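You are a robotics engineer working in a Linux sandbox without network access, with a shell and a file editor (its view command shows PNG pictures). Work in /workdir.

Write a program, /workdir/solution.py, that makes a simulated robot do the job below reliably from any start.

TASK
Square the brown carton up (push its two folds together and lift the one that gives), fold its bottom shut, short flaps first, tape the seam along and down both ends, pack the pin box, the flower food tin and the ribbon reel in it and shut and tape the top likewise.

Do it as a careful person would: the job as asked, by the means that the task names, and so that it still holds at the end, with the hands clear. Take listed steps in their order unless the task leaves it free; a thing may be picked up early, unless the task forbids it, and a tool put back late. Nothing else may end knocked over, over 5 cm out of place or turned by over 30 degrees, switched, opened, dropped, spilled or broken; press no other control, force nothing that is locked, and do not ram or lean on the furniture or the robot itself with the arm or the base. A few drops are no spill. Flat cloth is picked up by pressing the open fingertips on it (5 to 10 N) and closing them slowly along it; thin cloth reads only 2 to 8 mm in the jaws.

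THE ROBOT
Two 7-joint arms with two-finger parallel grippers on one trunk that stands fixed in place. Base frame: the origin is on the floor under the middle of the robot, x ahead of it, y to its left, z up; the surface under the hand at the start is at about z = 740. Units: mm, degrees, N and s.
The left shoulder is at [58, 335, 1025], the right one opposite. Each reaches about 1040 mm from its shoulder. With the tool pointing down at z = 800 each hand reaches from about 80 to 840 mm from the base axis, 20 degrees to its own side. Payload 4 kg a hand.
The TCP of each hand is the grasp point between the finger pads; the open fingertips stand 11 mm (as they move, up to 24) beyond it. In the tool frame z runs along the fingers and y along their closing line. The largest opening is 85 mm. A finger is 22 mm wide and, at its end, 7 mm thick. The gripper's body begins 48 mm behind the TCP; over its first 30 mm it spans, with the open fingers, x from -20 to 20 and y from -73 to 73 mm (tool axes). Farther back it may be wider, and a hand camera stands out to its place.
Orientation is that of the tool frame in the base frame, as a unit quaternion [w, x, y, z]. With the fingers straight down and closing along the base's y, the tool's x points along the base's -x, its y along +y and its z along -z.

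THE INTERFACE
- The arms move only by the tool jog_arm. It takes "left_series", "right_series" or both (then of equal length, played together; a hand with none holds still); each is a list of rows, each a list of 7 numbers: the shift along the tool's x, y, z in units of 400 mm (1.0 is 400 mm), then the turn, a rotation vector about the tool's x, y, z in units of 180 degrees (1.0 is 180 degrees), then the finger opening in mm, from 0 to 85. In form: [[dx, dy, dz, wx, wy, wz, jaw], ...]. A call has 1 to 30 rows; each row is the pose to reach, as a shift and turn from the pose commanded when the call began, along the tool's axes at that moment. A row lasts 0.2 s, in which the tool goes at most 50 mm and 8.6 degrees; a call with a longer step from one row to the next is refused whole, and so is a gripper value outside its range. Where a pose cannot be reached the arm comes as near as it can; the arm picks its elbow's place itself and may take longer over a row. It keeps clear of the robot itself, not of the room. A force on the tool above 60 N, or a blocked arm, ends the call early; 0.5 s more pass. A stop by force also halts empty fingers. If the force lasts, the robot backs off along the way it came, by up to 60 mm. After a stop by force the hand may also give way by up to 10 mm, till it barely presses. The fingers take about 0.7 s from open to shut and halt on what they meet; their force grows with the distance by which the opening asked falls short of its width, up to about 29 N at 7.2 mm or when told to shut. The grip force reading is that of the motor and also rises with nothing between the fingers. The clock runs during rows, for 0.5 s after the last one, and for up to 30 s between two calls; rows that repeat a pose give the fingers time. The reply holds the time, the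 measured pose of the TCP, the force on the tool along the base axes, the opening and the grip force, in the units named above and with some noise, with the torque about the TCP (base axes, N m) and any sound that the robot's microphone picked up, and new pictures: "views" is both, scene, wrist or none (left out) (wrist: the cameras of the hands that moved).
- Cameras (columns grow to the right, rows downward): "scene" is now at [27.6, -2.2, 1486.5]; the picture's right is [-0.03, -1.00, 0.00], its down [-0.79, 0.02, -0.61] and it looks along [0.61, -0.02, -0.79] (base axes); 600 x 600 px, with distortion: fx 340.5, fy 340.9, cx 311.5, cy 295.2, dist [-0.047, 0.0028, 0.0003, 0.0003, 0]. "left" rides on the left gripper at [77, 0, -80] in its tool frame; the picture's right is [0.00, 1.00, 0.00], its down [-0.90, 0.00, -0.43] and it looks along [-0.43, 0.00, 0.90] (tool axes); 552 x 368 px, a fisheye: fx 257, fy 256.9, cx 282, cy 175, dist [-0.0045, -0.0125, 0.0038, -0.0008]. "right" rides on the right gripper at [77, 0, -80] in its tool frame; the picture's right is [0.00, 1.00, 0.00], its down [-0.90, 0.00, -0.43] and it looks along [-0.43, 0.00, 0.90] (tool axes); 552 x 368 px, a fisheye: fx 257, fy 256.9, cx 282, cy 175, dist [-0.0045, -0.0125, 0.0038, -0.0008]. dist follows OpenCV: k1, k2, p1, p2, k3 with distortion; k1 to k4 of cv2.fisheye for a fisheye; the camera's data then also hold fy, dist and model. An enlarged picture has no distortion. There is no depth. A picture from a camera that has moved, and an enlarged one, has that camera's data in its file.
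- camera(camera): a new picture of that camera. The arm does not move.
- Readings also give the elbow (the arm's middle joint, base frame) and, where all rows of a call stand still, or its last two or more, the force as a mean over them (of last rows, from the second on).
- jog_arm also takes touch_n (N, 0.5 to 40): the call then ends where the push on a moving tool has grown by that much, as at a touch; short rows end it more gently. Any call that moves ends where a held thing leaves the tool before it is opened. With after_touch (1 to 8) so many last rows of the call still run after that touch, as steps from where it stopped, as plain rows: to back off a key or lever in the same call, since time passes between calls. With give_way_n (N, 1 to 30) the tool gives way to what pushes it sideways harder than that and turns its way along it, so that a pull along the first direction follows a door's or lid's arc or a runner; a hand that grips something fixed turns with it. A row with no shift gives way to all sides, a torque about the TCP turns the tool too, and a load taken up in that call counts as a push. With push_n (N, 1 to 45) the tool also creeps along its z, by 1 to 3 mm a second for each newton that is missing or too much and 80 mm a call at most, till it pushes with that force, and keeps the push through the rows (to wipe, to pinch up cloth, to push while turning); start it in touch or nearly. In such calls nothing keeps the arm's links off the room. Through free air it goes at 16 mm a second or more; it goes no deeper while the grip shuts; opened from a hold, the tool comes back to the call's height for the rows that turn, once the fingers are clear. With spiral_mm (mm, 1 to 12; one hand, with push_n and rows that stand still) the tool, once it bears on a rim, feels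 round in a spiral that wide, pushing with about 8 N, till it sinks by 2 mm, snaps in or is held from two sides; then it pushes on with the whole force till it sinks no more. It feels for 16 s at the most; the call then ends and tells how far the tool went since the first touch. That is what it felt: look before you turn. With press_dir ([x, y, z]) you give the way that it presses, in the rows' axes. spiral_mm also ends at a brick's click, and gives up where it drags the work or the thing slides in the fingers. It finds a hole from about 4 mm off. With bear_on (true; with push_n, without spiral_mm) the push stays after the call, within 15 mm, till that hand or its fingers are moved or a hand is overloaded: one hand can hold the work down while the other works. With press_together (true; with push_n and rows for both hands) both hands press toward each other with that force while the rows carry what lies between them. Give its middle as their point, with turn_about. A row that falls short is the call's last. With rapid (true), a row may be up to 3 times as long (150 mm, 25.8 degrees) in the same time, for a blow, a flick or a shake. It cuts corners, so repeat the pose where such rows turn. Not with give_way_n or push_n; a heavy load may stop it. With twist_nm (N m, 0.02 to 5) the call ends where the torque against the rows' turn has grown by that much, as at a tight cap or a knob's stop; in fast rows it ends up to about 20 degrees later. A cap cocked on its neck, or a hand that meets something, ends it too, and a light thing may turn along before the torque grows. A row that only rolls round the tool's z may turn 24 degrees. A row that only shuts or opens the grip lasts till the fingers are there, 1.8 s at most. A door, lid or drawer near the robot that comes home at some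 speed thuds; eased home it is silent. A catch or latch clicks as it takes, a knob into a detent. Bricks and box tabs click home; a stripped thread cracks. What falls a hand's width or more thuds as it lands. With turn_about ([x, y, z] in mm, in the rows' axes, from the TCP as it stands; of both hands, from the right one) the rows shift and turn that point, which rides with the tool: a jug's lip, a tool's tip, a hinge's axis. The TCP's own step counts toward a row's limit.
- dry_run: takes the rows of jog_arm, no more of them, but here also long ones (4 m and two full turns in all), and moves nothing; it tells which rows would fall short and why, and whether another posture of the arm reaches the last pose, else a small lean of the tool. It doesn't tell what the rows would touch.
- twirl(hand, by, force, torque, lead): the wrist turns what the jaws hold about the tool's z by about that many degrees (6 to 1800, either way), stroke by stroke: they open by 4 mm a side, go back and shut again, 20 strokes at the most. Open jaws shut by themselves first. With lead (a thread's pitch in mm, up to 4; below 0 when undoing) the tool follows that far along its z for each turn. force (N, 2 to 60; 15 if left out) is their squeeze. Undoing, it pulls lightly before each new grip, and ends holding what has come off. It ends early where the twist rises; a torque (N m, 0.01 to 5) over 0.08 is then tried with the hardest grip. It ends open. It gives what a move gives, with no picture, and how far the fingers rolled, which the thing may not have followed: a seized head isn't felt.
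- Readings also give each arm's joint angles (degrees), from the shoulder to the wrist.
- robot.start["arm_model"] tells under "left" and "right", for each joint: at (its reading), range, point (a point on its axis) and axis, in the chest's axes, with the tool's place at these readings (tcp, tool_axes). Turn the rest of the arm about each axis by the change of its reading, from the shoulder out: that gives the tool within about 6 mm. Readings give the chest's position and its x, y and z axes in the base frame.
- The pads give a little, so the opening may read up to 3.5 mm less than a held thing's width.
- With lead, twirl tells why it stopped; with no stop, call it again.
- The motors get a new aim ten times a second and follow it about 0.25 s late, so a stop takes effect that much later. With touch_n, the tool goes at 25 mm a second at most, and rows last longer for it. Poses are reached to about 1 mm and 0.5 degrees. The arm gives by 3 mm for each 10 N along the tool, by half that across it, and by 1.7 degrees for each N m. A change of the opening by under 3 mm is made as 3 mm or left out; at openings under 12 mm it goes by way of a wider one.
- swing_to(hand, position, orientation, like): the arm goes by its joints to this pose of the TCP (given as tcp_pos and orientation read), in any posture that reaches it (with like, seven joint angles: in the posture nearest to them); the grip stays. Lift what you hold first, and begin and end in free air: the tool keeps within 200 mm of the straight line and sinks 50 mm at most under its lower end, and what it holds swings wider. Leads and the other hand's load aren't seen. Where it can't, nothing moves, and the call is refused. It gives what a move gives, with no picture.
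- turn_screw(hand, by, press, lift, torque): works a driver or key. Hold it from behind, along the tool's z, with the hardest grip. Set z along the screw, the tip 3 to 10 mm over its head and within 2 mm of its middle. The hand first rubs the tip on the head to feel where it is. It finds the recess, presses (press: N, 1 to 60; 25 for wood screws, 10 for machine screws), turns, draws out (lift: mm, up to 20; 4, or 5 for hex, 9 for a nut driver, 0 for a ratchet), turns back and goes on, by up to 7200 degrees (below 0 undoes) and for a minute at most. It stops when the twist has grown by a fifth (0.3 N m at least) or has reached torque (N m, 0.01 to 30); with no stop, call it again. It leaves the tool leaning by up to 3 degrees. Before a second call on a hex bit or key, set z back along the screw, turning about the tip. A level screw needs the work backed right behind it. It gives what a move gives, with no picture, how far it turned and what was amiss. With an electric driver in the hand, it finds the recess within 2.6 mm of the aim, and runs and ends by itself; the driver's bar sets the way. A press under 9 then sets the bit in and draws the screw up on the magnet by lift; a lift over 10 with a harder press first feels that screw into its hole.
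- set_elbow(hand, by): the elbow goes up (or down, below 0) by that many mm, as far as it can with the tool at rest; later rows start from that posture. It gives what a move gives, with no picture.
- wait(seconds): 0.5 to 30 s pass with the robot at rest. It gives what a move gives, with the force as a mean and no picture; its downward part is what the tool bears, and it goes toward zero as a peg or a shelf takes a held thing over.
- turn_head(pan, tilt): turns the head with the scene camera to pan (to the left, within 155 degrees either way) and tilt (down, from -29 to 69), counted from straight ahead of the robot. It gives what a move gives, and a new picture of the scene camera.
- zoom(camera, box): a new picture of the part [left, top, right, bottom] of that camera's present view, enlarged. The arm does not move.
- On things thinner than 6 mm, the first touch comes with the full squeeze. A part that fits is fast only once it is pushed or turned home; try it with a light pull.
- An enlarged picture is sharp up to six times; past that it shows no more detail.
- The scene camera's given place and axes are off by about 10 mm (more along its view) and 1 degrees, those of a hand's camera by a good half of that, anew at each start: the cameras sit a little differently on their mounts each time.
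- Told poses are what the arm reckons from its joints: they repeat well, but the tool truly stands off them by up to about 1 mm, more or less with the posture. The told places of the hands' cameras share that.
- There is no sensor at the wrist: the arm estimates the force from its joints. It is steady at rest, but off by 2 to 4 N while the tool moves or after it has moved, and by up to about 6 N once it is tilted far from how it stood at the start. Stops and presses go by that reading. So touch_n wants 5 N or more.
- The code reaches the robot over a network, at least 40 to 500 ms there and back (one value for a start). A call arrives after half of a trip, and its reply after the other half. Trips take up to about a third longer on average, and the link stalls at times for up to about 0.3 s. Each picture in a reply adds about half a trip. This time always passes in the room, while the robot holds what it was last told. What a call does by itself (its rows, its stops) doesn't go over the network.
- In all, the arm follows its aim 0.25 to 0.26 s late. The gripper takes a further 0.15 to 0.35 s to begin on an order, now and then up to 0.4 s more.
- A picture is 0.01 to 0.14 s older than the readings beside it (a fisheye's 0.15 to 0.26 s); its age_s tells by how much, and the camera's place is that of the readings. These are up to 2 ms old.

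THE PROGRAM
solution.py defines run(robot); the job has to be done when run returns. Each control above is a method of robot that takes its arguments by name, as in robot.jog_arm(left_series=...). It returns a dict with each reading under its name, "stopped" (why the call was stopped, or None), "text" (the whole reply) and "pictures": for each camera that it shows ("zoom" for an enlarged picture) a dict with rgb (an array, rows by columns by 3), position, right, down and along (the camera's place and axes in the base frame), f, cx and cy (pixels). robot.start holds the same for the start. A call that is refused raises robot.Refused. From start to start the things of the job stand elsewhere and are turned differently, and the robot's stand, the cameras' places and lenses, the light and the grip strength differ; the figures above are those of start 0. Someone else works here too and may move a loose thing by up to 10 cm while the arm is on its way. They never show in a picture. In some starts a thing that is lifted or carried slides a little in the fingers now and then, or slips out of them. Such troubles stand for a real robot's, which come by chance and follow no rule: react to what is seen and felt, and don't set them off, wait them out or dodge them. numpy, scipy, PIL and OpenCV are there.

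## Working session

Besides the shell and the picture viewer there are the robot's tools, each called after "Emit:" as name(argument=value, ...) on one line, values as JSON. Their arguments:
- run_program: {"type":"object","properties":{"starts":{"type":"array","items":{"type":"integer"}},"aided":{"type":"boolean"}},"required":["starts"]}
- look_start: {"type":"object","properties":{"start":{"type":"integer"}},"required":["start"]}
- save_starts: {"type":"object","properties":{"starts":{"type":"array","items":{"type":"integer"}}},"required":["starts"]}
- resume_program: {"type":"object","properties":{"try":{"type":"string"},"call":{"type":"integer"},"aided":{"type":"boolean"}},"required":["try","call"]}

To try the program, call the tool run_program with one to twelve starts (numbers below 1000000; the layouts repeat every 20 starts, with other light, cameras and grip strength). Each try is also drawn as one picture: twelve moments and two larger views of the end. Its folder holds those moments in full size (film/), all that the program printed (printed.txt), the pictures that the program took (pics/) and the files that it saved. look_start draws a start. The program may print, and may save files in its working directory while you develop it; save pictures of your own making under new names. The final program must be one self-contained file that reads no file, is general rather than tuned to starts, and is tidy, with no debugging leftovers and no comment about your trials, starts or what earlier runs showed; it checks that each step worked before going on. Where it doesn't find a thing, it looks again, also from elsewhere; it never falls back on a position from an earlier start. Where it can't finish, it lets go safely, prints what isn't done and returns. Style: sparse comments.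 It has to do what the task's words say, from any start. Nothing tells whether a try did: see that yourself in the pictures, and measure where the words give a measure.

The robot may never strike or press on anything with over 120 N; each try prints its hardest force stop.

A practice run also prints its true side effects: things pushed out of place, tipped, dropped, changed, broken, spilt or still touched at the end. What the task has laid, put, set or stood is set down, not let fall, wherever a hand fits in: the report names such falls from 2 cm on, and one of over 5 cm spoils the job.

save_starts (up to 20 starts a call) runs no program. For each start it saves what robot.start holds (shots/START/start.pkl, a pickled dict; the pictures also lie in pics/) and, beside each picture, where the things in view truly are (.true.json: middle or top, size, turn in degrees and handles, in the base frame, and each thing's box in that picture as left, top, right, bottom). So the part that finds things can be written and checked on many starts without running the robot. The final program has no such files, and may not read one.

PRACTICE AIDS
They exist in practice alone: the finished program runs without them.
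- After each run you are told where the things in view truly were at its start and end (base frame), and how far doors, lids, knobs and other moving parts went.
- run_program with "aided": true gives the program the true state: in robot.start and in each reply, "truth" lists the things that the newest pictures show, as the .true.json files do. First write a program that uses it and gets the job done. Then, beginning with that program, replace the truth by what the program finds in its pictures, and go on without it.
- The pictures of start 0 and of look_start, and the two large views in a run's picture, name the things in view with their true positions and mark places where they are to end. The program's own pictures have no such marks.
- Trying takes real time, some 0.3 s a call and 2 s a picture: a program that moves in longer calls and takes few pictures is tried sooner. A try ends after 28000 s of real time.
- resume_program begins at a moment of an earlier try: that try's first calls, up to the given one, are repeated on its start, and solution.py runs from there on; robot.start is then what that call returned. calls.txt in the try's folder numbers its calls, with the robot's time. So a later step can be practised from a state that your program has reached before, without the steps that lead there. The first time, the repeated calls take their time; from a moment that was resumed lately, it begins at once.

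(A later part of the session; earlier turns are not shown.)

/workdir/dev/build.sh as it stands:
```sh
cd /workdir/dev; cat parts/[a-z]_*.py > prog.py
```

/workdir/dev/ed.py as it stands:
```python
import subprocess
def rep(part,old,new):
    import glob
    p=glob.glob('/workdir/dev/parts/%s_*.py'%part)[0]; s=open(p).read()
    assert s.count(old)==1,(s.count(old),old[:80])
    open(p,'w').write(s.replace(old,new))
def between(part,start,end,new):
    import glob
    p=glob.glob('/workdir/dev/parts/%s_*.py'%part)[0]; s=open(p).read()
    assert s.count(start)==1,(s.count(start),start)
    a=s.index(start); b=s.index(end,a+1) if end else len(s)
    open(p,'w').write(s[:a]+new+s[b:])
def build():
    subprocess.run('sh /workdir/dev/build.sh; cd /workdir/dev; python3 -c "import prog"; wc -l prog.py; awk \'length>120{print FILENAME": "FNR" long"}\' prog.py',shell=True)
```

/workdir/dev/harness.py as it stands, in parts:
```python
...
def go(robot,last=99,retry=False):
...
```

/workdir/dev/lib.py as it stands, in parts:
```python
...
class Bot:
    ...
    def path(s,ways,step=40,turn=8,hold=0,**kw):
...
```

```bash
cd /workdir; sed -n 1,380p dev/parts/f_job.py
```

```text
# ---------------------------------------------------------------- the job

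SEAM_YAW = -170
FOUND = 0.4


class Job:
    def __init__(self, robot):
        self.arms, self.eyes = Arms(robot), Eyes(robot)
        self.carton, self.gun, self.leaflet, self.goods = Carton(), tape_gun(), leaflet(), goods()
        self.edge = self.spot = None
        self.put_back = {}
        self.gun_in_hand = None

    # ---- looking

    def loose(self):
        return [self.gun] + [thing for thing in self.goods if not thing.packed]

    def around(self, thing):
        return np.vstack([other.posts() for other in (self.carton, self.leaflet, *self.loose()) if other is not thing])

    def park(self):
        self.arms.fly({hand: Pose(vec(430, -60 + side * 400, 1060), down(side * 180), self.arms.aim[hand].jaw)
                       for hand, side in SIDE.items()})

    def calibrate(self):
        eye, views = np.array(self.eyes.scene['position']), []
        for x, z in ((440, 1100), (580, 880), (400, 880)):
            goals = {}
            for hand, side in SIDE.items():
                p = vec(x, -110 + side * 150, z)
                back = unit(eye - p)
                goals[hand] = Pose(p, frame(np.cross(back, np.cross(-side * Y, back)), back), CALIBRATION_JAW)
            self.arms.fly(goals, hold=2)
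            views.append((self.eyes.shot(vec(x, -110, z), 270), [self.arms.pose(hand) for hand in SIDE]))
        if self.eyes.calibrate(views) > 2.5:
            raise Failed('the camera does not agree with the hands')

    def survey(self):
        self.park()
        picture = self.eyes.overview()
        line = picture.fit(TABLE_EDGE, Place(vec(370, -130, TABLE), np.eye(3)), 130, 8)
        self.edge = line.p[0] - (line.p[1] + 130) * line.R[0, 1] / line.R[1, 1]
        starts = [Place(vec(x, y, self.leaflet.place.p[2]), np.eye(3)) for x in (700, 830) for y in (-250, -50)]
        self.leaflet.place = picture.best(self.leaflet.model, [
            picture.fit(self.leaflet.model, start, 110, 20, finest=1) for start in starts])
        for thing in [self.carton] + self.loose():
            self.find(thing, picture)

    def find(self, thing, picture):
        """Search the overview for a thing and, failing that, the hands' views of the table."""
        for hand, y in ((None, 0), ('left', 120), ('left', -130), ('right', -420)):
            if hand:
                self.arms.fly({hand: Pose(vec(520, y, 1150), down(SIDE[hand] * 180), 85)})
                picture = self.eyes.look_from(hand)
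                self.park()
            place = picture.search(thing)
            if picture.score(thing.model, place) > FOUND:
                thing.place = place
                self.locate(thing)
                return
        raise Failed(f'the {thing.name} is not to be seen')

    def locate(self, thing):
        """Measure a thing's place anew; it may have been moved. Returns the picture."""
        for _ in range(3):
            before = thing.middle()
            picture = self.eyes.look(before, thing.radius() + 50)
            place = picture.best(thing.model, [picture.fit(thing.model, thing.place, reach, min(turn, thing.symmetry))
                                               for reach, turn in ((14, 5), (110, 35))])
            if picture.score(thing.model, place) < FOUND:
                break
            thing.place = place
            if norm(thing.middle() - before) < 45:
                if thing is self.carton and thing.skew < 10:
                    self.tell_ends(picture)
                return picture
        raise Failed(f'the {thing.name} is not where it was')

    def tell_ends(self, picture):
        """The slots between the upper flaps of the flat carton lie off its middle, toward the short wall."""
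        carton = self.carton
        slots = np.array([(HALF_D - HALF_U, end * h, 4) for end in (BOTTOM, TOP) for h in range(60, 115, 5)])
        shade = picture.rgb.sum(2)
        lines = [np.array([carton.middle() + (slots + X * k) @ (R @ carton.place.R).T for k in range(-5, 6)])
                 for R in (np.eye(3), rot(Z, 180))]
        this_way, other_way = (np.ptp(np.log(picture.sample(shade, line) + 0.01).mean(1)) for line in lines)
        if other_way > this_way:
            turned_round = Place(carton.place.p + carton.place.R[:, 0] * 2 * HALF_D, rot(Z, 180) @ carton.place.R)
            carton.place = picture.fit(carton.model, turned_round, 14, 5)

    def measure_skew(self, picture, angles):
        carton = self.carton
        fits = {}
        for skew in angles:
            model = carton_model(skew, carton.folds)
            place = picture.fit(model, carton.place, 10, 2, finest=0.7)
            fits[skew] = picture.score(model, place), place
        carton.skew = max(fits, key=lambda skew: fits[skew][0])
        carton.place = fits[carton.skew][1]
        carton.reshape()

    def measure_folds(self, picture, end, flaps):
        carton = self.carton
        for i in flaps:
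            scores = {}
            for carton.folds[end][i] in range(0, 100, 3):
                scores[carton.folds[end][i]] = picture.score(carton_model(carton.skew, carton.folds), carton.place)
            carton.folds[end][i] = max(scores, key=scores.get)
        carton.reshape()
        carton.place = picture.fit(carton.model, carton.place, 5, 2)
        return [carton.folds[end][i] for i in flaps]

    def approach(self, thing, hover):
        """Bring the hands over a thing and look again from there."""
        for _ in range(3):
            before = thing.place
            self.arms.fly(hover())
            self.locate(thing)
            if norm(thing.place.p - before.p) + 100 * norm(rotvec(before.R.T @ thing.place.R)) < 15:
                return
            self.arms.shift({hand: Z * 60 for hand in hover()})
        raise Failed(f'the {thing.name} does not stay in place')

    def stand_by(self, **yaws):
        """Both hands beside and above the carton, pointing down, at these yaws or as they are."""
        middle = at_height(self.carton.middle(), max(self.carton.place.p[2] + 150, 960))
        self.arms.fly({hand: Pose(middle + Y * side * 270,
                                  down(yaws.get(hand, tilt_and_yaw(hand, self.arms.aim[hand].R)[1])),
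                                  self.arms.aim[hand].jaw) for hand, side in SIDE.items()})

    # ---- squaring up

    def arrange(self):
        """Drag the flat carton under two fingertips till its folds face the hands, with room for them."""
        for _ in range(9):
            start = vec(*self.carton.middle()[:2], heading(self.carton.place.R[:, 0]))
            fixed = np.vstack([self.leaflet.posts()[:21], self.gun.posts()])
            route = drag_route(start, fixed, [thing.posts() for thing in self.goods], self.edge)
            thing = max(self.goods, key=lambda thing: hindrance(route, thing.posts()))
            if hindrance(route, thing.posts()) > 0:
                self.set_aside(thing, route)
            elif len(route) > 1:
                self.drag(route[np.maximum.accumulate(abs(route[:, 2] - start[2])) <= 60])
            else:
                return
            self.park()
            picture = self.eyes.overview()
            self.locate(self.carton)
            for thing in self.loose():
                thing.place = picture.fit(thing.model, thing.place, 70, min(thing.symmetry, 25))
        raise Failed('there is no room at the folds')

    def set_aside(self, thing, route):
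        self.pick(thing)
        shift = free_spot(thing, route, self.around(thing), self.edge)
        self.put_back['left'] = shifted(self.put_back['left'], shift)
        self.arms.shift({'left': Z * 60})
        self.set_down('left', 70)
        thing.place = Place(thing.place.p + shift, thing.place.R)

    def drag(self, route):
        def spots(stage, bearing):
            u, h = 135 * cos(bearing), 92 * sin(bearing)
            return {hand: vec(*stage[:2], TABLE + np.interp(side * u, (-HALF_U - HALF_D, -30), (7, 12)))
                    + rot(Z, stage[2]) @ vec(u, h, 0) * side for hand, side in SIDE.items()}

        def merit(bearing):
            pairs = np.array([list(spots(stage, bearing).values()) for stage in route])
            return (pairs[:, 0, 1] - pairs[:, 1, 1]).min() - 4 * excess(pairs[..., 0], self.edge + 30, 680).max()

        def hands(stage, lift):
            return {hand: touching(leaning(-Y * SIDE[hand], 12, Y * SIDE[hand]), 0, spot + Z * lift, Z)
                    for hand, spot in spots(stage, bearing).items()}

        bearing = max(range(0, 360, 10), key=merit)
        before = self.carton.middle()
        self.stand_by(left=270, right=-270)
        self.arms.fly(hands(route[0], 70))
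        self.locate(self.carton)
        if norm(self.carton.middle() - before) > 20:
            return
        self.arms.together([hands(route[0], 6)])
        self.arms.together([hands(route[0], -4)], step=4, hold=1)
        route[1:-1] = (route[:-2] + route[1:-1] + route[2:]) / 3
        lag = route[-1] - route[-2]
        beyond = route[-1] + 6 * lag / norm(lag * (1, 1, 2))
        self.arms.together([hands(stage, -4) for stage in (*route[1:], beyond)], step=14, hold=1)
        self.arms.together([hands(route[-1], 10), hands(route[-1], 120)])
        R = rot(Z, route[-1][2])
        self.carton.place = Place(vec(*route[-1][:2], self.carton.place.p[2]) - R[:, 0] * HALF_D, R)

    def at_fold(self, side, along, height, lean):
        """A hand with the inner edges of its fingertips at a line across the lying carton."""
        p, R = self.carton.place
        outward = -side * R[:, 0]
        hand = leaning(-outward, lean, outward)
        return Pose(at_height(p, TABLE + height) + R[:, 0] * along - hand @ vec(-11, 0, tip_length(70)), hand, 70)

    def opening(self, skew):
        """The hands at the folds as the carton opens, pressing less the further it is open."""
        press = np.interp(skew, (10, 20, 30, 45, 90), (18, 13, 9, 6, 4))
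        lean = np.interp(skew, (25, 75), (8, 27))
        behind = HALF_U + np.interp(skew, (10, 60, 90), (0, 2, 4))
        height = BOARD + 2 * HALF_D * sin(skew) - np.interp(skew, (30, 75), (0, 7))
        return {'left': self.at_fold(1, press - behind, 22 * sin(lean) + 0.7, lean),
                'right': self.at_fold(-1, HALF_U + 2 * HALF_D * cos(skew) + 4 * sin(skew) - press, height, 15)}

    def push_folds(self, rise):
        """Push the folds together and lift the right one. Returns whether it gave."""
        arms, carton = self.arms, self.carton

        def hands(press, lift):
            return {'left': self.at_fold(1, press - HALF_U, 3.3 + lift, 8),
                    'right': self.at_fold(-1, HALF_U + 2 * HALF_D * cos(carton.skew) - press,
                                          2 * HALF_D * sin(carton.skew) + rise + lift, 15)}

        def span():
            left, right = (arms.pose(hand).p + arms.pose(hand).R @ vec(-11, 0, tip_length(70)) for hand in SIDE)
            return norm(left - right)

        self.approach(carton, lambda: hands(-9, 75))
        arms.together([hands(-9, 55)])
        if arms.together([hands(-8, 10)], step=5, touch_n=10):
            raise Failed('something is in the way of the fingers')
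        arms.together([hands(-8, 0)], step=5)
        arms.together([hands(18, 0)], step=5, hold=2)
        flat = span()
        lifted = [self.opening(carton.skew + k) for k in (6, 10, 15)]
        arms.together(lifted, step=3, hold=2)
        if 300 < span() < flat - 2:
            return True
        arms.together(lifted[::-1] + [hands(4, 0), hands(-9, 0), hands(-9, 75)], step=8)
        return False

    def open_up(self):
        arms, carton = self.arms, self.carton
        self.stand_by(left=270, right=-270)
        if not any(self.push_folds(rise) for rise in (4.6, 6.1, 3.1)):
            raise Failed('the folds do not give')
        arms.together([self.opening(skew) for skew in range(carton.skew + 20, 90, 5)], step=8, turn=3, hold=1)
        u = carton.place.R[:, 0]
        arms.move({'right': [shifted(self.opening(skew)['right'], u * 12) for skew in range(80, 29, -10)]}, step=15)
        arms.shift({'right': u * 50 + Z * 130})
        carton.skew = 38
        self.measure_skew(self.eyes.look(carton.middle(), 230), range(2, 66, 3))
        if carton.skew < 25:
            raise Failed('the carton fell flat again')

    def on_corner(self, skew, sink=0, upright=0, back=0):
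        """The right hand with a finger on each wall of the upper right corner or, upright, on the upper one alone."""
        p, R = self.carton.place
        u, half = R[:, 0], min(skew, 90) / 2
        spot = at_height(p, TABLE + 7.7 - sink) + u * (HALF_U - 35) + 2 * HALF_D * (u * cos(skew) + Z * sin(skew))
        lean = (90 - half) * (1 - upright)
        hand = leaning(-u, lean, R[:, 1])
        jaw = 2 * (35 * sin(half) + 3.9 * cos(half))
        return Pose(spot + (u * cos(lean) - Z * sin(lean)) * jaw / 2 - hand[:, 2] * (tip_length(jaw) + back), hand, jaw)

    def bend_over(self):
        """The folds spring back, so they are bent well past square and brought back."""
        arms, carton = self.arms, self.carton
        u = carton.place.R[:, 0]
        backstop = self.opening(90)['left']
        if norm(arms.aim['left'].p - backstop.p) > 15:
            self.stand_by(left=270, right=-180)
            arms.fly({'left': shifted(backstop, Z * 90 - u * 15)})
            arms.move({'left': [shifted(backstop, -u * 12), shifted(backstop, -u * 4)]}, step=12)
        arms.fly({'right': shifted(self.on_corner(carton.skew, back=55), Z * 70)})
        arms.move({'right': [self.on_corner(carton.skew, back=45)]})
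        arms.move({'right': [self.on_corner(skew, np.interp(skew, (70, 92), (0, 8)))
                             for skew in np.linspace(carton.skew, 92, 19)]}, step=8)
        arms.move({'right': [self.on_corner(92, 8 - 2 * k, k) for k in np.linspace(0.1, 1, 10)]}, hold=2)
        arms.move({'left': [shifted(arms.aim['left'], Z * 10 - u * 15), shifted(arms.aim['left'], Z * 190 - u * 110)]})
        arms.move({'right': [self.on_corner(skew, 6, 1) for skew in range(95, 138, 3)]}, hold=6)
        arms.move({'right': [self.on_corner(skew, 4, 1) for skew in range(135, 89, -5)]}, hold=1)
        arms.move({'right': [self.on_corner(90, -10, 1), self.on_corner(90, -70, 1)]}, step=20)
        self.stand_by(left=90, right=-90)
        carton.skew = 89
        carton.reshape()
        self.measure_skew(self.locate(carton), (*range(35, 80, 5), *range(80, 98, 2)))

    def square(self):
        if self.carton.skew < 10:
            self.arrange()
        if self.carton.skew < 25:
            self.open_up()
        for _ in range(2):
            self.bend_over()
            if abs(self.carton.skew - 90) < 5:
                return
        if abs(self.carton.skew - 90) > 9:
            raise Failed('the carton does not stay square')

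    # ---- turning the carton

    def roll(self, axis, off_middle, carry, rest):
        """Tip the carton a quarter turn away from the robot between both hands, and set it on the work spot.

        axis is the carton's axis that it turns about; carry and rest are heights of its middle.
        """
        arms, carton = self.arms, self.carton
        half = (HALF_U if axis == 0 else HALF_D) + BOARD + 0.2

        def hands(middle, across, degrees, gap):
            up = rot(across, degrees - 45) @ Z
            grip = middle + rot(across, degrees) @ Z * off_middle
            poses = {}
            for hand, side in SIDE.items():
                R = frame(-side * across * cos(40) - up * sin(40), up)
                poses[hand] = Pose(grip + side * across * (half + gap) - R @ vec(11, 0, tip_length(60)), R, 60)
            return poses

        def across():
            return toward(carton.place.R[:, axis], Y)

        self.spot = work_spot(np.vstack([thing.posts() for thing in self.loose()]), self.edge,
                              self.leaflet.posts()[:, 0].min() - 10)
        self.stand_by(left=90, right=-90)
        self.approach(carton, lambda: hands(carton.place.p + Z * 60, across(), 0, 70))
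        start, goal, first = carton.place.p, at_height(self.spot, TABLE + rest), across()
        arms.together([hands(start, first, 0, 25)])
        free = arms.force('left') - arms.force('right')
        arms.together([hands(start, first, 0, -4.5)], step=6, hold=2)
        if (arms.force('left') - arms.force('right') - free) @ first < 5:
            arms.together([hands(start, first, 0, -7)], step=6, hold=2)
            half -= 2.5
        carry = TABLE + carry
        arms.together([hands(at_height(start, carry), first, 0, -4.5)], step=15)
        arms.together([hands(at_height(start + (goal - start) * k, carry), unit(first + (Y - first) * k), 90 * k, -4.5)
                       for k in (1 / 3, 2 / 3, 1)], step=20, turn=6)
        arms.together([hands(goal + Z * 10, Y, 90, -4.5)], step=15)
        arms.together([hands(goal, Y, 90, -4.5)], step=4, hold=1)
        arms.together([hands(goal, Y, 90, 10)], step=4)
        arms.together([hands(goal, Y, 90, 30), hands(goal + Z * 60, Y, 90, 70)])
        carton.place = Place(goal, rot(Y, 90) @ rot(Z, 90 - heading(first)) @ carton.place.R)
        self.stand_by(left=90, right=-90)
        self.locate(carton)

    def stand_on_top(self):
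        if self.carton.place.R[2, 1] > -0.9:
            self.roll(0, 25, 150, HINGE['long'] + FLAP - 0.5)

    def turn_over(self):
        if self.carton.place.R[2, 1] < -0.9:
            self.roll(2, 0, 172, HALF_U + BOARD)
        if self.carton.place.R[2, 1] < 0.9:
            self.roll(2, 0, 130, HINGE['long'] + BOARD / 2)

    def swivel(self, by):
        """Turn the standing carton on the table by a pinch on a long flap."""
        arms, carton = self.arms, self.carton
        flap = toward(carton.place.R[:, 2], rot(Z, -by / 2) @ vec(-1, -1, 0))
        yaw = min((wrap(heading(flap) + k, -180) for k in (90, -90)), key=lambda yaw: abs(yaw + by / 2 + 200))

        def pinch(share, lift=0, jaw=0):
            p, R = carton.place
            middle = p + (at_height(self.spot, p[2]) - p) * share
            out = rot(Z, by * share) @ toward(R[:, 2], flap)
            point = middle + out * (HALF_D + BOARD / 2) + Z * (HINGE['long'] + FLAP - 8 + lift)
            return Pose(point, down(wrap(heading(out) + 90, yaw + by * share) if abs(wrap(
                heading(out) + 90 - yaw - by * share)) < 90 else heading(out) - 90), jaw)

        self.stand_by(right=yaw)
        arms.move({'right': [shifted(arms.aim['right'], Z * max(0, pinch(0, 70).p[2] - arms.aim['right'].p[2]))]})
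        self.approach(carton, lambda: {'right': pinch(0, 70, 40)})
        if arms.move({'right': [pinch(0, 40, 40), pinch(0, 0, 40)]}, step=10, touch_n=10):
            raise Failed('the fingers met the flap')
        if not 1.5 < arms.grip('right', 0) < 9:
            raise Failed('the flap is not between the fingers')
        arms.move({'right': [pinch(share) for share in np.linspace(0, 1, 15)[1:]]}, step=20)
        arms.grip('right', 40)
        arms.move({'right': [pinch(1, 70, 40)]})
        arms.shift({'right': -Y * 150})
        carton.place = Place(at_height(self.spot, carton.place.p[2]), rot(Z, by) @ carton.place.R)

    def face(self, yaw):
        """Turn the carton till its seam runs at this yaw."""
        for _ in range(3):
```

```bash
cd /workdir; sed -n 381,740p dev/parts/f_job.py
```

```text
            by = (yaw - heading(self.carton.place.R[:, 0]) + 90) % 180 - 90
            if abs(by) < 9 and norm((self.carton.place.p - self.spot)[:2]) < 25:
                return
            if abs(by) > 60 and (by > 0) != (abs(cos(yaw)) > 0.7):
                by -= 180 * np.sign(by)
            self.swivel(by)
            self.stand_by()
            self.locate(self.carton)
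        raise Failed('the carton does not turn')

    # ---- flaps

    def on_flap(self, kind, outward, fold, off, radius, R):
        """Shut fingertips on the outside of a flap of the upper end."""
        hinge = self.carton.place.p + Z * HINGE[kind] + outward * (HALF_U if kind == 'short' else HALF_D)
        normal = outward * cos(fold) + Z * sin(fold)
        return touching(R, 0, hinge + (Z * cos(fold) - outward * sin(fold)) * radius + normal * (BOARD + off), normal)

    def fold_short(self, end):
        """The short flaps spring back too, so they are pushed deep into the carton."""
        arms, carton = self.arms, self.carton

        def hands(fold, off=0, lift=0):
            poses = {}
            for hand, side in SIDE.items():
                outward = toward(carton.place.R[:, 0], Y * side)
                R = leaning(-outward, np.interp(fold, (100, 150), (15, 10)), outward)
                poses[hand] = shifted(self.on_flap('short', outward, fold, off, 48, R), Z * lift)
            return poses

        self.face(-90)
        for deepest in (158, 165):
            self.stand_by(left=270, right=-270)
            self.approach(carton, lambda: hands(0, 45, 50))
            arms.together([hands(0, 20)])
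            arms.together([hands(fold) for fold in np.linspace(0, deepest, 21)], step=10, hold=3)
            arms.together([hands(fold) for fold in range(deepest - 10, 60, -10)], step=12)
            arms.together([hands(60, 0, 90)])
            self.stand_by()
            carton.folds[end][1::2] = 85, 85
            carton.reshape()
            folds = self.measure_folds(self.locate(carton), end, (1, 3))
            if min(folds) >= 80:
                return
        if min(folds) < 75:
            raise Failed('the short flaps do not stay down')

    def fold_long(self, end):
        arms, carton = self.arms, self.carton

        def hands(fold, off=0, lift=0):
            poses = {}
            for hand, side in SIDE.items():
                outward = toward(carton.place.R[:, 2], Y * side)
                pose = self.on_flap('long', outward, fold, off, np.interp(fold, (0, 90), (56, 46)),
                                    leaning(-outward, 42, Z))
                poses[hand] = shifted(pose, Z * lift)
            return poses

        self.face(SEAM_YAW)
        self.stand_by(left=100, right=-80)
        self.approach(carton, lambda: hands(0, 70, 30))
        arms.together([hands(0, 15)])
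        arms.together([hands(fold) for fold in range(0, 101, 5)], step=6, hold=2)
        arms.together([hands(fold) for fold in range(90, 30, -10)], step=10)
        arms.together([hands(30, 50, 20)])
        self.stand_by()
        carton.folds[end][::2] = 47, 47
        carton.reshape()
        if min(self.measure_folds(self.locate(carton), end, (0, 2))) < 33:
            raise Failed('the long flaps are not folded')

    # ---- taping

    def take_gun(self):
        arms, gun = self.arms, self.gun

        def grasp(lift):
            return Pose(gun.place.p + gun.place.R @ GUN_GRIP + Z * lift, frame(-Z, gun.place.R[:, 0]), 50)

        self.stand_by(right=-180)
        self.approach(gun, lambda: {'right': grasp(130)})
        arms.move({'right': [grasp(65)]})
        if arms.move({'right': [grasp(0)]}, step=5, touch_n=10):
            raise Failed('the fingers met the tape gun')
        self.put_back['right'] = grasp(2)
        if not 18 < arms.grip('right', 0) < 27:
            raise Failed('the tape gun is not in the fingers')
        arms.carrying.add('right')
        arms.shift({'right': Z * 270}, step=30)

    def set_down(self, hand, above=240):
        """Put what the hand took back where it lay."""
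        arms, goal = self.arms, self.put_back[hand]
        if hand in arms.carrying:
            arms.fly({hand: shifted(goal, Z * above)._replace(jaw=0)})
            arms.move({hand: [shifted(goal, Z * above / 2)._replace(jaw=0)]})
            arms.carrying.discard(hand)
            arms.move({hand: [goal._replace(jaw=0)]}, step=10, hold=1)
        arms.grip(hand, goal.jaw)
        del self.put_back[hand]
        arms.shift({hand: Z * 130})

    @staticmethod
    def gun_attitude(seam, pitch):
        """Hanging nose down in the seam's plane; pitch swings the nose along the seam."""
        return frame(np.cross(Z, seam), seam * sin(pitch) - Z * cos(pitch))

    def right_gun(self):
        """The gun droops in the jaws. Swing it against a left fingertip till it hangs square to the hand."""
        arms = self.arms
        seam, middle = direction(SEAM_YAW), vec(430, -150, 1200)
        right = np.cross(Z, seam)

        def swung(degrees):
            return rot(Y, -degrees) @ np.diag([1., -1, -1])

        def hand(degrees):
            return Pose(middle, self.gun_attitude(seam, 0) @ swung(degrees).T, 0)

        R = leaning(right, 80, Z)
        stop = Pose(middle - Z * 95 - seam * 12 - right * (GUN_HEIGHT + 2) - R[:, 2] * tip_length(0), R, 0)
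        arms.fly({'right': Pose(vec(450, -350, 1130), down(heading(right) - 180), 0),
                  'left': shifted(stop, -right * 150)})
        arms.move({'right': [hand(45)], 'left': [shifted(stop, -right * 60)]})
        arms.move({'left': [stop]})
        arms.move({'right': [hand(-17)]}, turn=4, hold=2)
        arms.move({'left': [shifted(stop, -right * 160)]})
        self.gun_in_hand = Place(-swung(-16) @ GUN_GRIP, swung(-16))

    def measure_gun(self):
        """Measure how the gun sits in the jaws. Returns by how much it is swung, in degrees."""
        tool, held = self.arms.pose('right'), self.gun_in_hand
        guess = Place(tool.p + tool.R @ held.p, tool.R @ held.R)
        picture = self.eyes.look(guess.p, 190)
        place = picture.fit(GUN, guess, 24, 20, tool.R[:, [2, 0, 1]])
        if picture.score(GUN, place) < FOUND:
            raise Failed('the tape gun does not sit in the jaws as it should')
        self.gun_in_hand = Place((place.p - tool.p) @ tool.R, tool.R.T @ place.R)
        return np.degrees(np.arctan2(self.gun_in_hand.R[2, 0], self.gun_in_hand.R[0, 0]))

    def on_lid(self, along, height):
        return self.carton.place.p + self.carton.seam() * along + Z * (HINGE['long'] + BOARD / 2 + height)

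    def roller_at(self, along, height, pitch):
        held = self.gun_in_hand
        R = self.gun_attitude(self.carton.seam(), pitch) @ held.R.T
        return Pose(self.on_lid(along, height) - R @ (held.p + held.R @ ROLLER), R, 0)

    def run_roller(self, *stations, step=4):
        self.arms.move({'right': [self.roller_at(*station) for station in stations]}, step=step, turn=3, hold=2)

    def hold_lid(self, along, R):
        """Press both long flaps down with the left hand, a finger on either side of the seam."""
        def hand(height):
            return touching(R, 56, self.on_lid(along, height), Z)

        self.arms.fly({'left': shifted(hand(90), Y * 150)})
        self.arms.move({'left': [hand(90), hand(55)]})
        self.arms.move({'left': [hand(-10.5)]}, step=6, hold=1)

    def leave_lid(self):
        pose = self.arms.aim['left']
        self.arms.move({'left': [shifted(pose, Z * 45), shifted(pose, Z * 70 + Y * 190)]}, step=25)

    def tape_far_end(self, right):
        """Feel for the far wall by the torque on the hand and roll up it. Returns the roller's station."""
        arms, wall = self.arms, -HALF_U - BOARD - ROLLER_RADIUS
        for torque in (1.1, 1.4):
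            self.run_roller((wall - 12, -58, 5), step=10)
            free, along = arms.moment('right') @ right, wall + 5
            for _ in range(5):
                self.run_roller((along, -58, 5))
                missing = torque - (arms.moment('right') @ right - free)
                if missing < 0.1:
                    break
                along += min(4, missing / 0.1)
            arms.heard.clear()
            self.run_roller((along, -30, 5), (along, -14, 2))
            if 'rip' in arms.heard:
                return along
            self.run_roller((wall - 12, -14, 5))
        raise Failed('the tape does not take on the far end')

    def tape_near_end(self, free):
        """Roll down the near wall, pressing harder wherever the tape is not heard to run."""
        arms, along = self.arms, HALF_U + BOARD + ROLLER_RADIUS - 7
        for height in (-16, -38, -60):
            arms.heard.clear()
            for _ in range(3):
                self.run_roller((along, height, -76))
                push = (arms.force('right') - free) @ self.carton.seam()
                if 'rip' in arms.heard or push > 9:
                    break
                along -= 2.5
            along += np.clip((push - 7) / 3, -1.5, 2)

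    def lay_tape(self):
        arms, seam = self.arms, self.carton.seam()
        right, end = np.cross(Z, seam), HALF_U + BOARD
        self.run_roller((-end - 35, -58, 5), step=30)
        free = arms.force('right')
        self.hold_lid(25, leaning(-seam, 15, seam))
        along = self.tape_far_end(right)

        height = ROLLER_RADIUS - 3.5
        self.run_roller((along - 2, -3, -8), (along, 5, -12), (along / 2 - 46, height + 1, -15), step=3)
        for along, pitch in ((-88, -18), (-72, -20), (-52, -20), (-15, -24), (22, -30), (58, -38), (90, -46)):
            self.run_roller((along, height, pitch), step=6)
            height += np.clip(((arms.force('right') - free) @ Z - 8) / 4.5, -2, 4)
            if along == -52:
                self.leave_lid()
        self.hold_lid(-30, leaning(right, 25, -right))

        radii = np.linspace(height, ROLLER_RADIUS - 5, 4)
        self.run_roller(*[(end + radius * sin(bend), radius * cos(bend), pitch)
                          for radius, bend, pitch in zip(radii, (0, 30, 60, 90), (-50, -58, -67, -76))], step=3)
        self.tape_near_end(free)

        arms.heard.clear()
        self.run_roller((end + 27, -60, -70), (end + 57, -10, -58), (end + 72, 40, -50), step=9)
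        if 'snap' not in arms.heard:
            self.run_roller((end + 80, 120, -45), step=12)
        self.leave_lid()

    def shows_tape(self, picture, stations):
        """Whether the card along this line differs from that on both sides of it as tape does."""
        right = np.cross(Z, self.carton.seam())
        line = np.array([self.on_lid(*station) for station in stations])
        middle, *flanks = (np.log(np.median(picture.sample(picture.rgb, np.array([
            line + right * offset for offset in offsets])), (0, 1)))
            for offsets in ((-12, -6, 6, 12), (36, 40, 44), (-36, -40, -44)))
        print('   tape', stations[0], [np.round(100 * (middle - flank)) for flank in flanks])
        return min((middle - flank) @ (1, -1, 0) for flank in flanks) > 0.02

    def is_taped(self, end):
        arms, carton = self.arms, self.carton
        carton.folds[end] = [90] * 4
        carton.reshape()
        picture, wall = self.locate(carton), HALF_U + BOARD
        lines = [[(along, 0) for along in range(start, start + 60, 5)] for start in (-95, -30, 35)]
        if not all([self.shows_tape(picture, line) for line in lines + [[(wall, -k) for k in range(26, 38, 2)]]]):
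            self.measure_folds(picture, end, (0, 2))
            return False
        arms.fly({'left': Pose(self.on_lid(-wall - 30, 75), frame(-Z, -carton.seam()), 85)}, hold=1)
        picture = self.eyes.look_from('left')
        self.stand_by(left=90)
        return self.shows_tape(picture, [(-wall, -k) for k in range(26, 38, 2)])

    def tape(self, end):
        arms = self.arms
        self.take_gun()
        for _ in range(3):
            self.right_gun()
            self.locate(self.carton)
            arms.fly({'right': self.roller_at(-145, 95, 5)})
            if -26 < self.measure_gun() < -4:
                break
        else:
            raise Failed('the tape gun does not hang straight')
        self.lay_tape()
        arms.shift({'right': Z * 60 - Y * 170})
        self.set_down('right')
        self.stand_by(left=90)
        if not self.is_taped(end):
            raise Failed('the tape does not cover the seam')

    # ---- packing

    def pick(self, thing):
        """Take a thing with the left hand. Returns the hand's lean."""
        arms, stowing = self.arms, self.goods[thing]

        def grasp():
            return best_grasp(thing, stowing, self.around(thing))

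        self.locate(thing)
        self.approach(thing, lambda: {'left': shifted(grasp()[0], Z * 100)})
        pose, lean = grasp()
        arms.fly({'left': shifted(pose, Z * 55)})
        if arms.move({'left': [pose]}, step=5, touch_n=10):
            raise Failed(f'the fingers met the {thing.name}')
        self.put_back['left'] = shifted(pose, Z)
        if abs(arms.grip('left', 0) - stowing.width) > 6:
            raise Failed(f'the {thing.name} is not in the fingers')
        arms.carrying.add('left')
        arms.shift({'left': Z * 30}, step=10)
        return lean

    def pack(self, thing):
        arms, carton, stowing = self.arms, self.carton, self.goods[thing]
        if thing.packed:
            return
        self.face(180)
        self.park()
        lean = self.pick(thing)
        floor = TABLE + 2 * BOARD + 0.5

        def inside(station, lift, jaw=0):
            away = -carton.seam()
            point = at_height(carton.place.p, floor + GRASP_HEIGHT + lift) + away * station
            return holding(point, away * stowing.facing, lean, 0, jaw)

        above = inside(stowing.lower, 195)
        start = arms.aim['left']
        arms.move({'left': [start._replace(p=at_height(start.p + (above.p - start.p) * 0.1, above.p[2]))]}, step=30)
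        self.locate(carton)
        arms.fly({'left': inside(stowing.lower, 195)})
        arms.move({'left': [inside(stowing.lower, 160)]}, step=15)
        met = arms.move({'left': [inside(stowing.lower, 12)]}, step=5, touch_n=12)
        if met and arms.pose('left').p[2] > inside(0, 45).p[2]:
            arms.move({'left': [inside(stowing.lower, 195)]}, step=15)
            raise Failed(f'the {thing.name} does not go in')
        if not met:
            met = arms.move({'left': [inside(stowing.lower, 4), inside(stowing.slide, 3)]}, step=3, touch_n=8)
        if not met:
            arms.move({'left': [inside(stowing.slide, -1)]}, step=2, touch_n=6)
        arms.carrying.discard('left')
        del self.put_back['left']
        arms.grip('left', stowing.width + 7)
        arms.shift({'left': Z * 45}, step=8)
        arms.move({'left': [inside(stowing.lower, 200, stowing.width + 7)]}, step=15)
        thing.place = Place(at_height(inside(stowing.slide, 0).p, floor + thing.height / 2), frame(Z, carton.seam()))
        picture = self.eyes.look_from('left')
        self.stand_by()
        if picture.score(thing.model, picture.fit(thing.model, thing.place, 25, min(thing.symmetry, 10))) < 0:
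            raise Failed(f'the {thing.name} is not in the carton')
        thing.packed = True

    # ---- the whole

    def let_go(self):
        """Put back whatever is held and take the hands away upward."""
        arms = self.arms
        arms.forget_aims()
        for hand in list(arms.carrying):
            if arms.pose(hand).jaw < 10:
                arms.carrying.discard(hand)
        for hand in list(self.put_back):
            if hand not in arms.carrying:
                arms.grip(hand, self.put_back.pop(hand).jaw)
        arms.move({hand: [shifted(pose, -pose.R[:, 2] * 20), shifted(pose, Z * max(20, 1060 - pose.p[2]))]
                   for hand, pose in arms.aim.items()}, step=20)
        self.park() if not self.put_back else arms.shift({'left': Y * 100})
        for hand in list(self.put_back):
            self.set_down(hand)

    def steps(self):
        def shut(end, name):
            return [(f'fold the short {name} flaps', self.fold_short, end),
                    (f'fold the long {name} flaps', self.fold_long, end), (f'tape the {name}', self.tape, end)]

        return [('calibrate the camera', self.calibrate), ('find the things', self.survey),
                ('square the carton up', self.square), ('stand it bottom up', self.stand_on_top),
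                *shut(BOTTOM, 'bottom'), ('turn it over', self.turn_over),
                *[(f'pack the {thing.name}', self.pack, thing) for thing in self.goods],
                *shut(TOP, 'top'), ('take the hands away', self.park)]
```

```bash
cd /workdir/dev; python3 - <<'EOF'
from ed import *
rep('f',"for deepest in (158, 165):","for deepest in (165, 168):")
build()
EOF
cat > /workdir/solution.py <<'EOF'
import sys; sys.path.insert(0,'/workdir/dev')
from harness import *
def run(robot): go(robot)
EOF
```

```text
1443 prog.py
```

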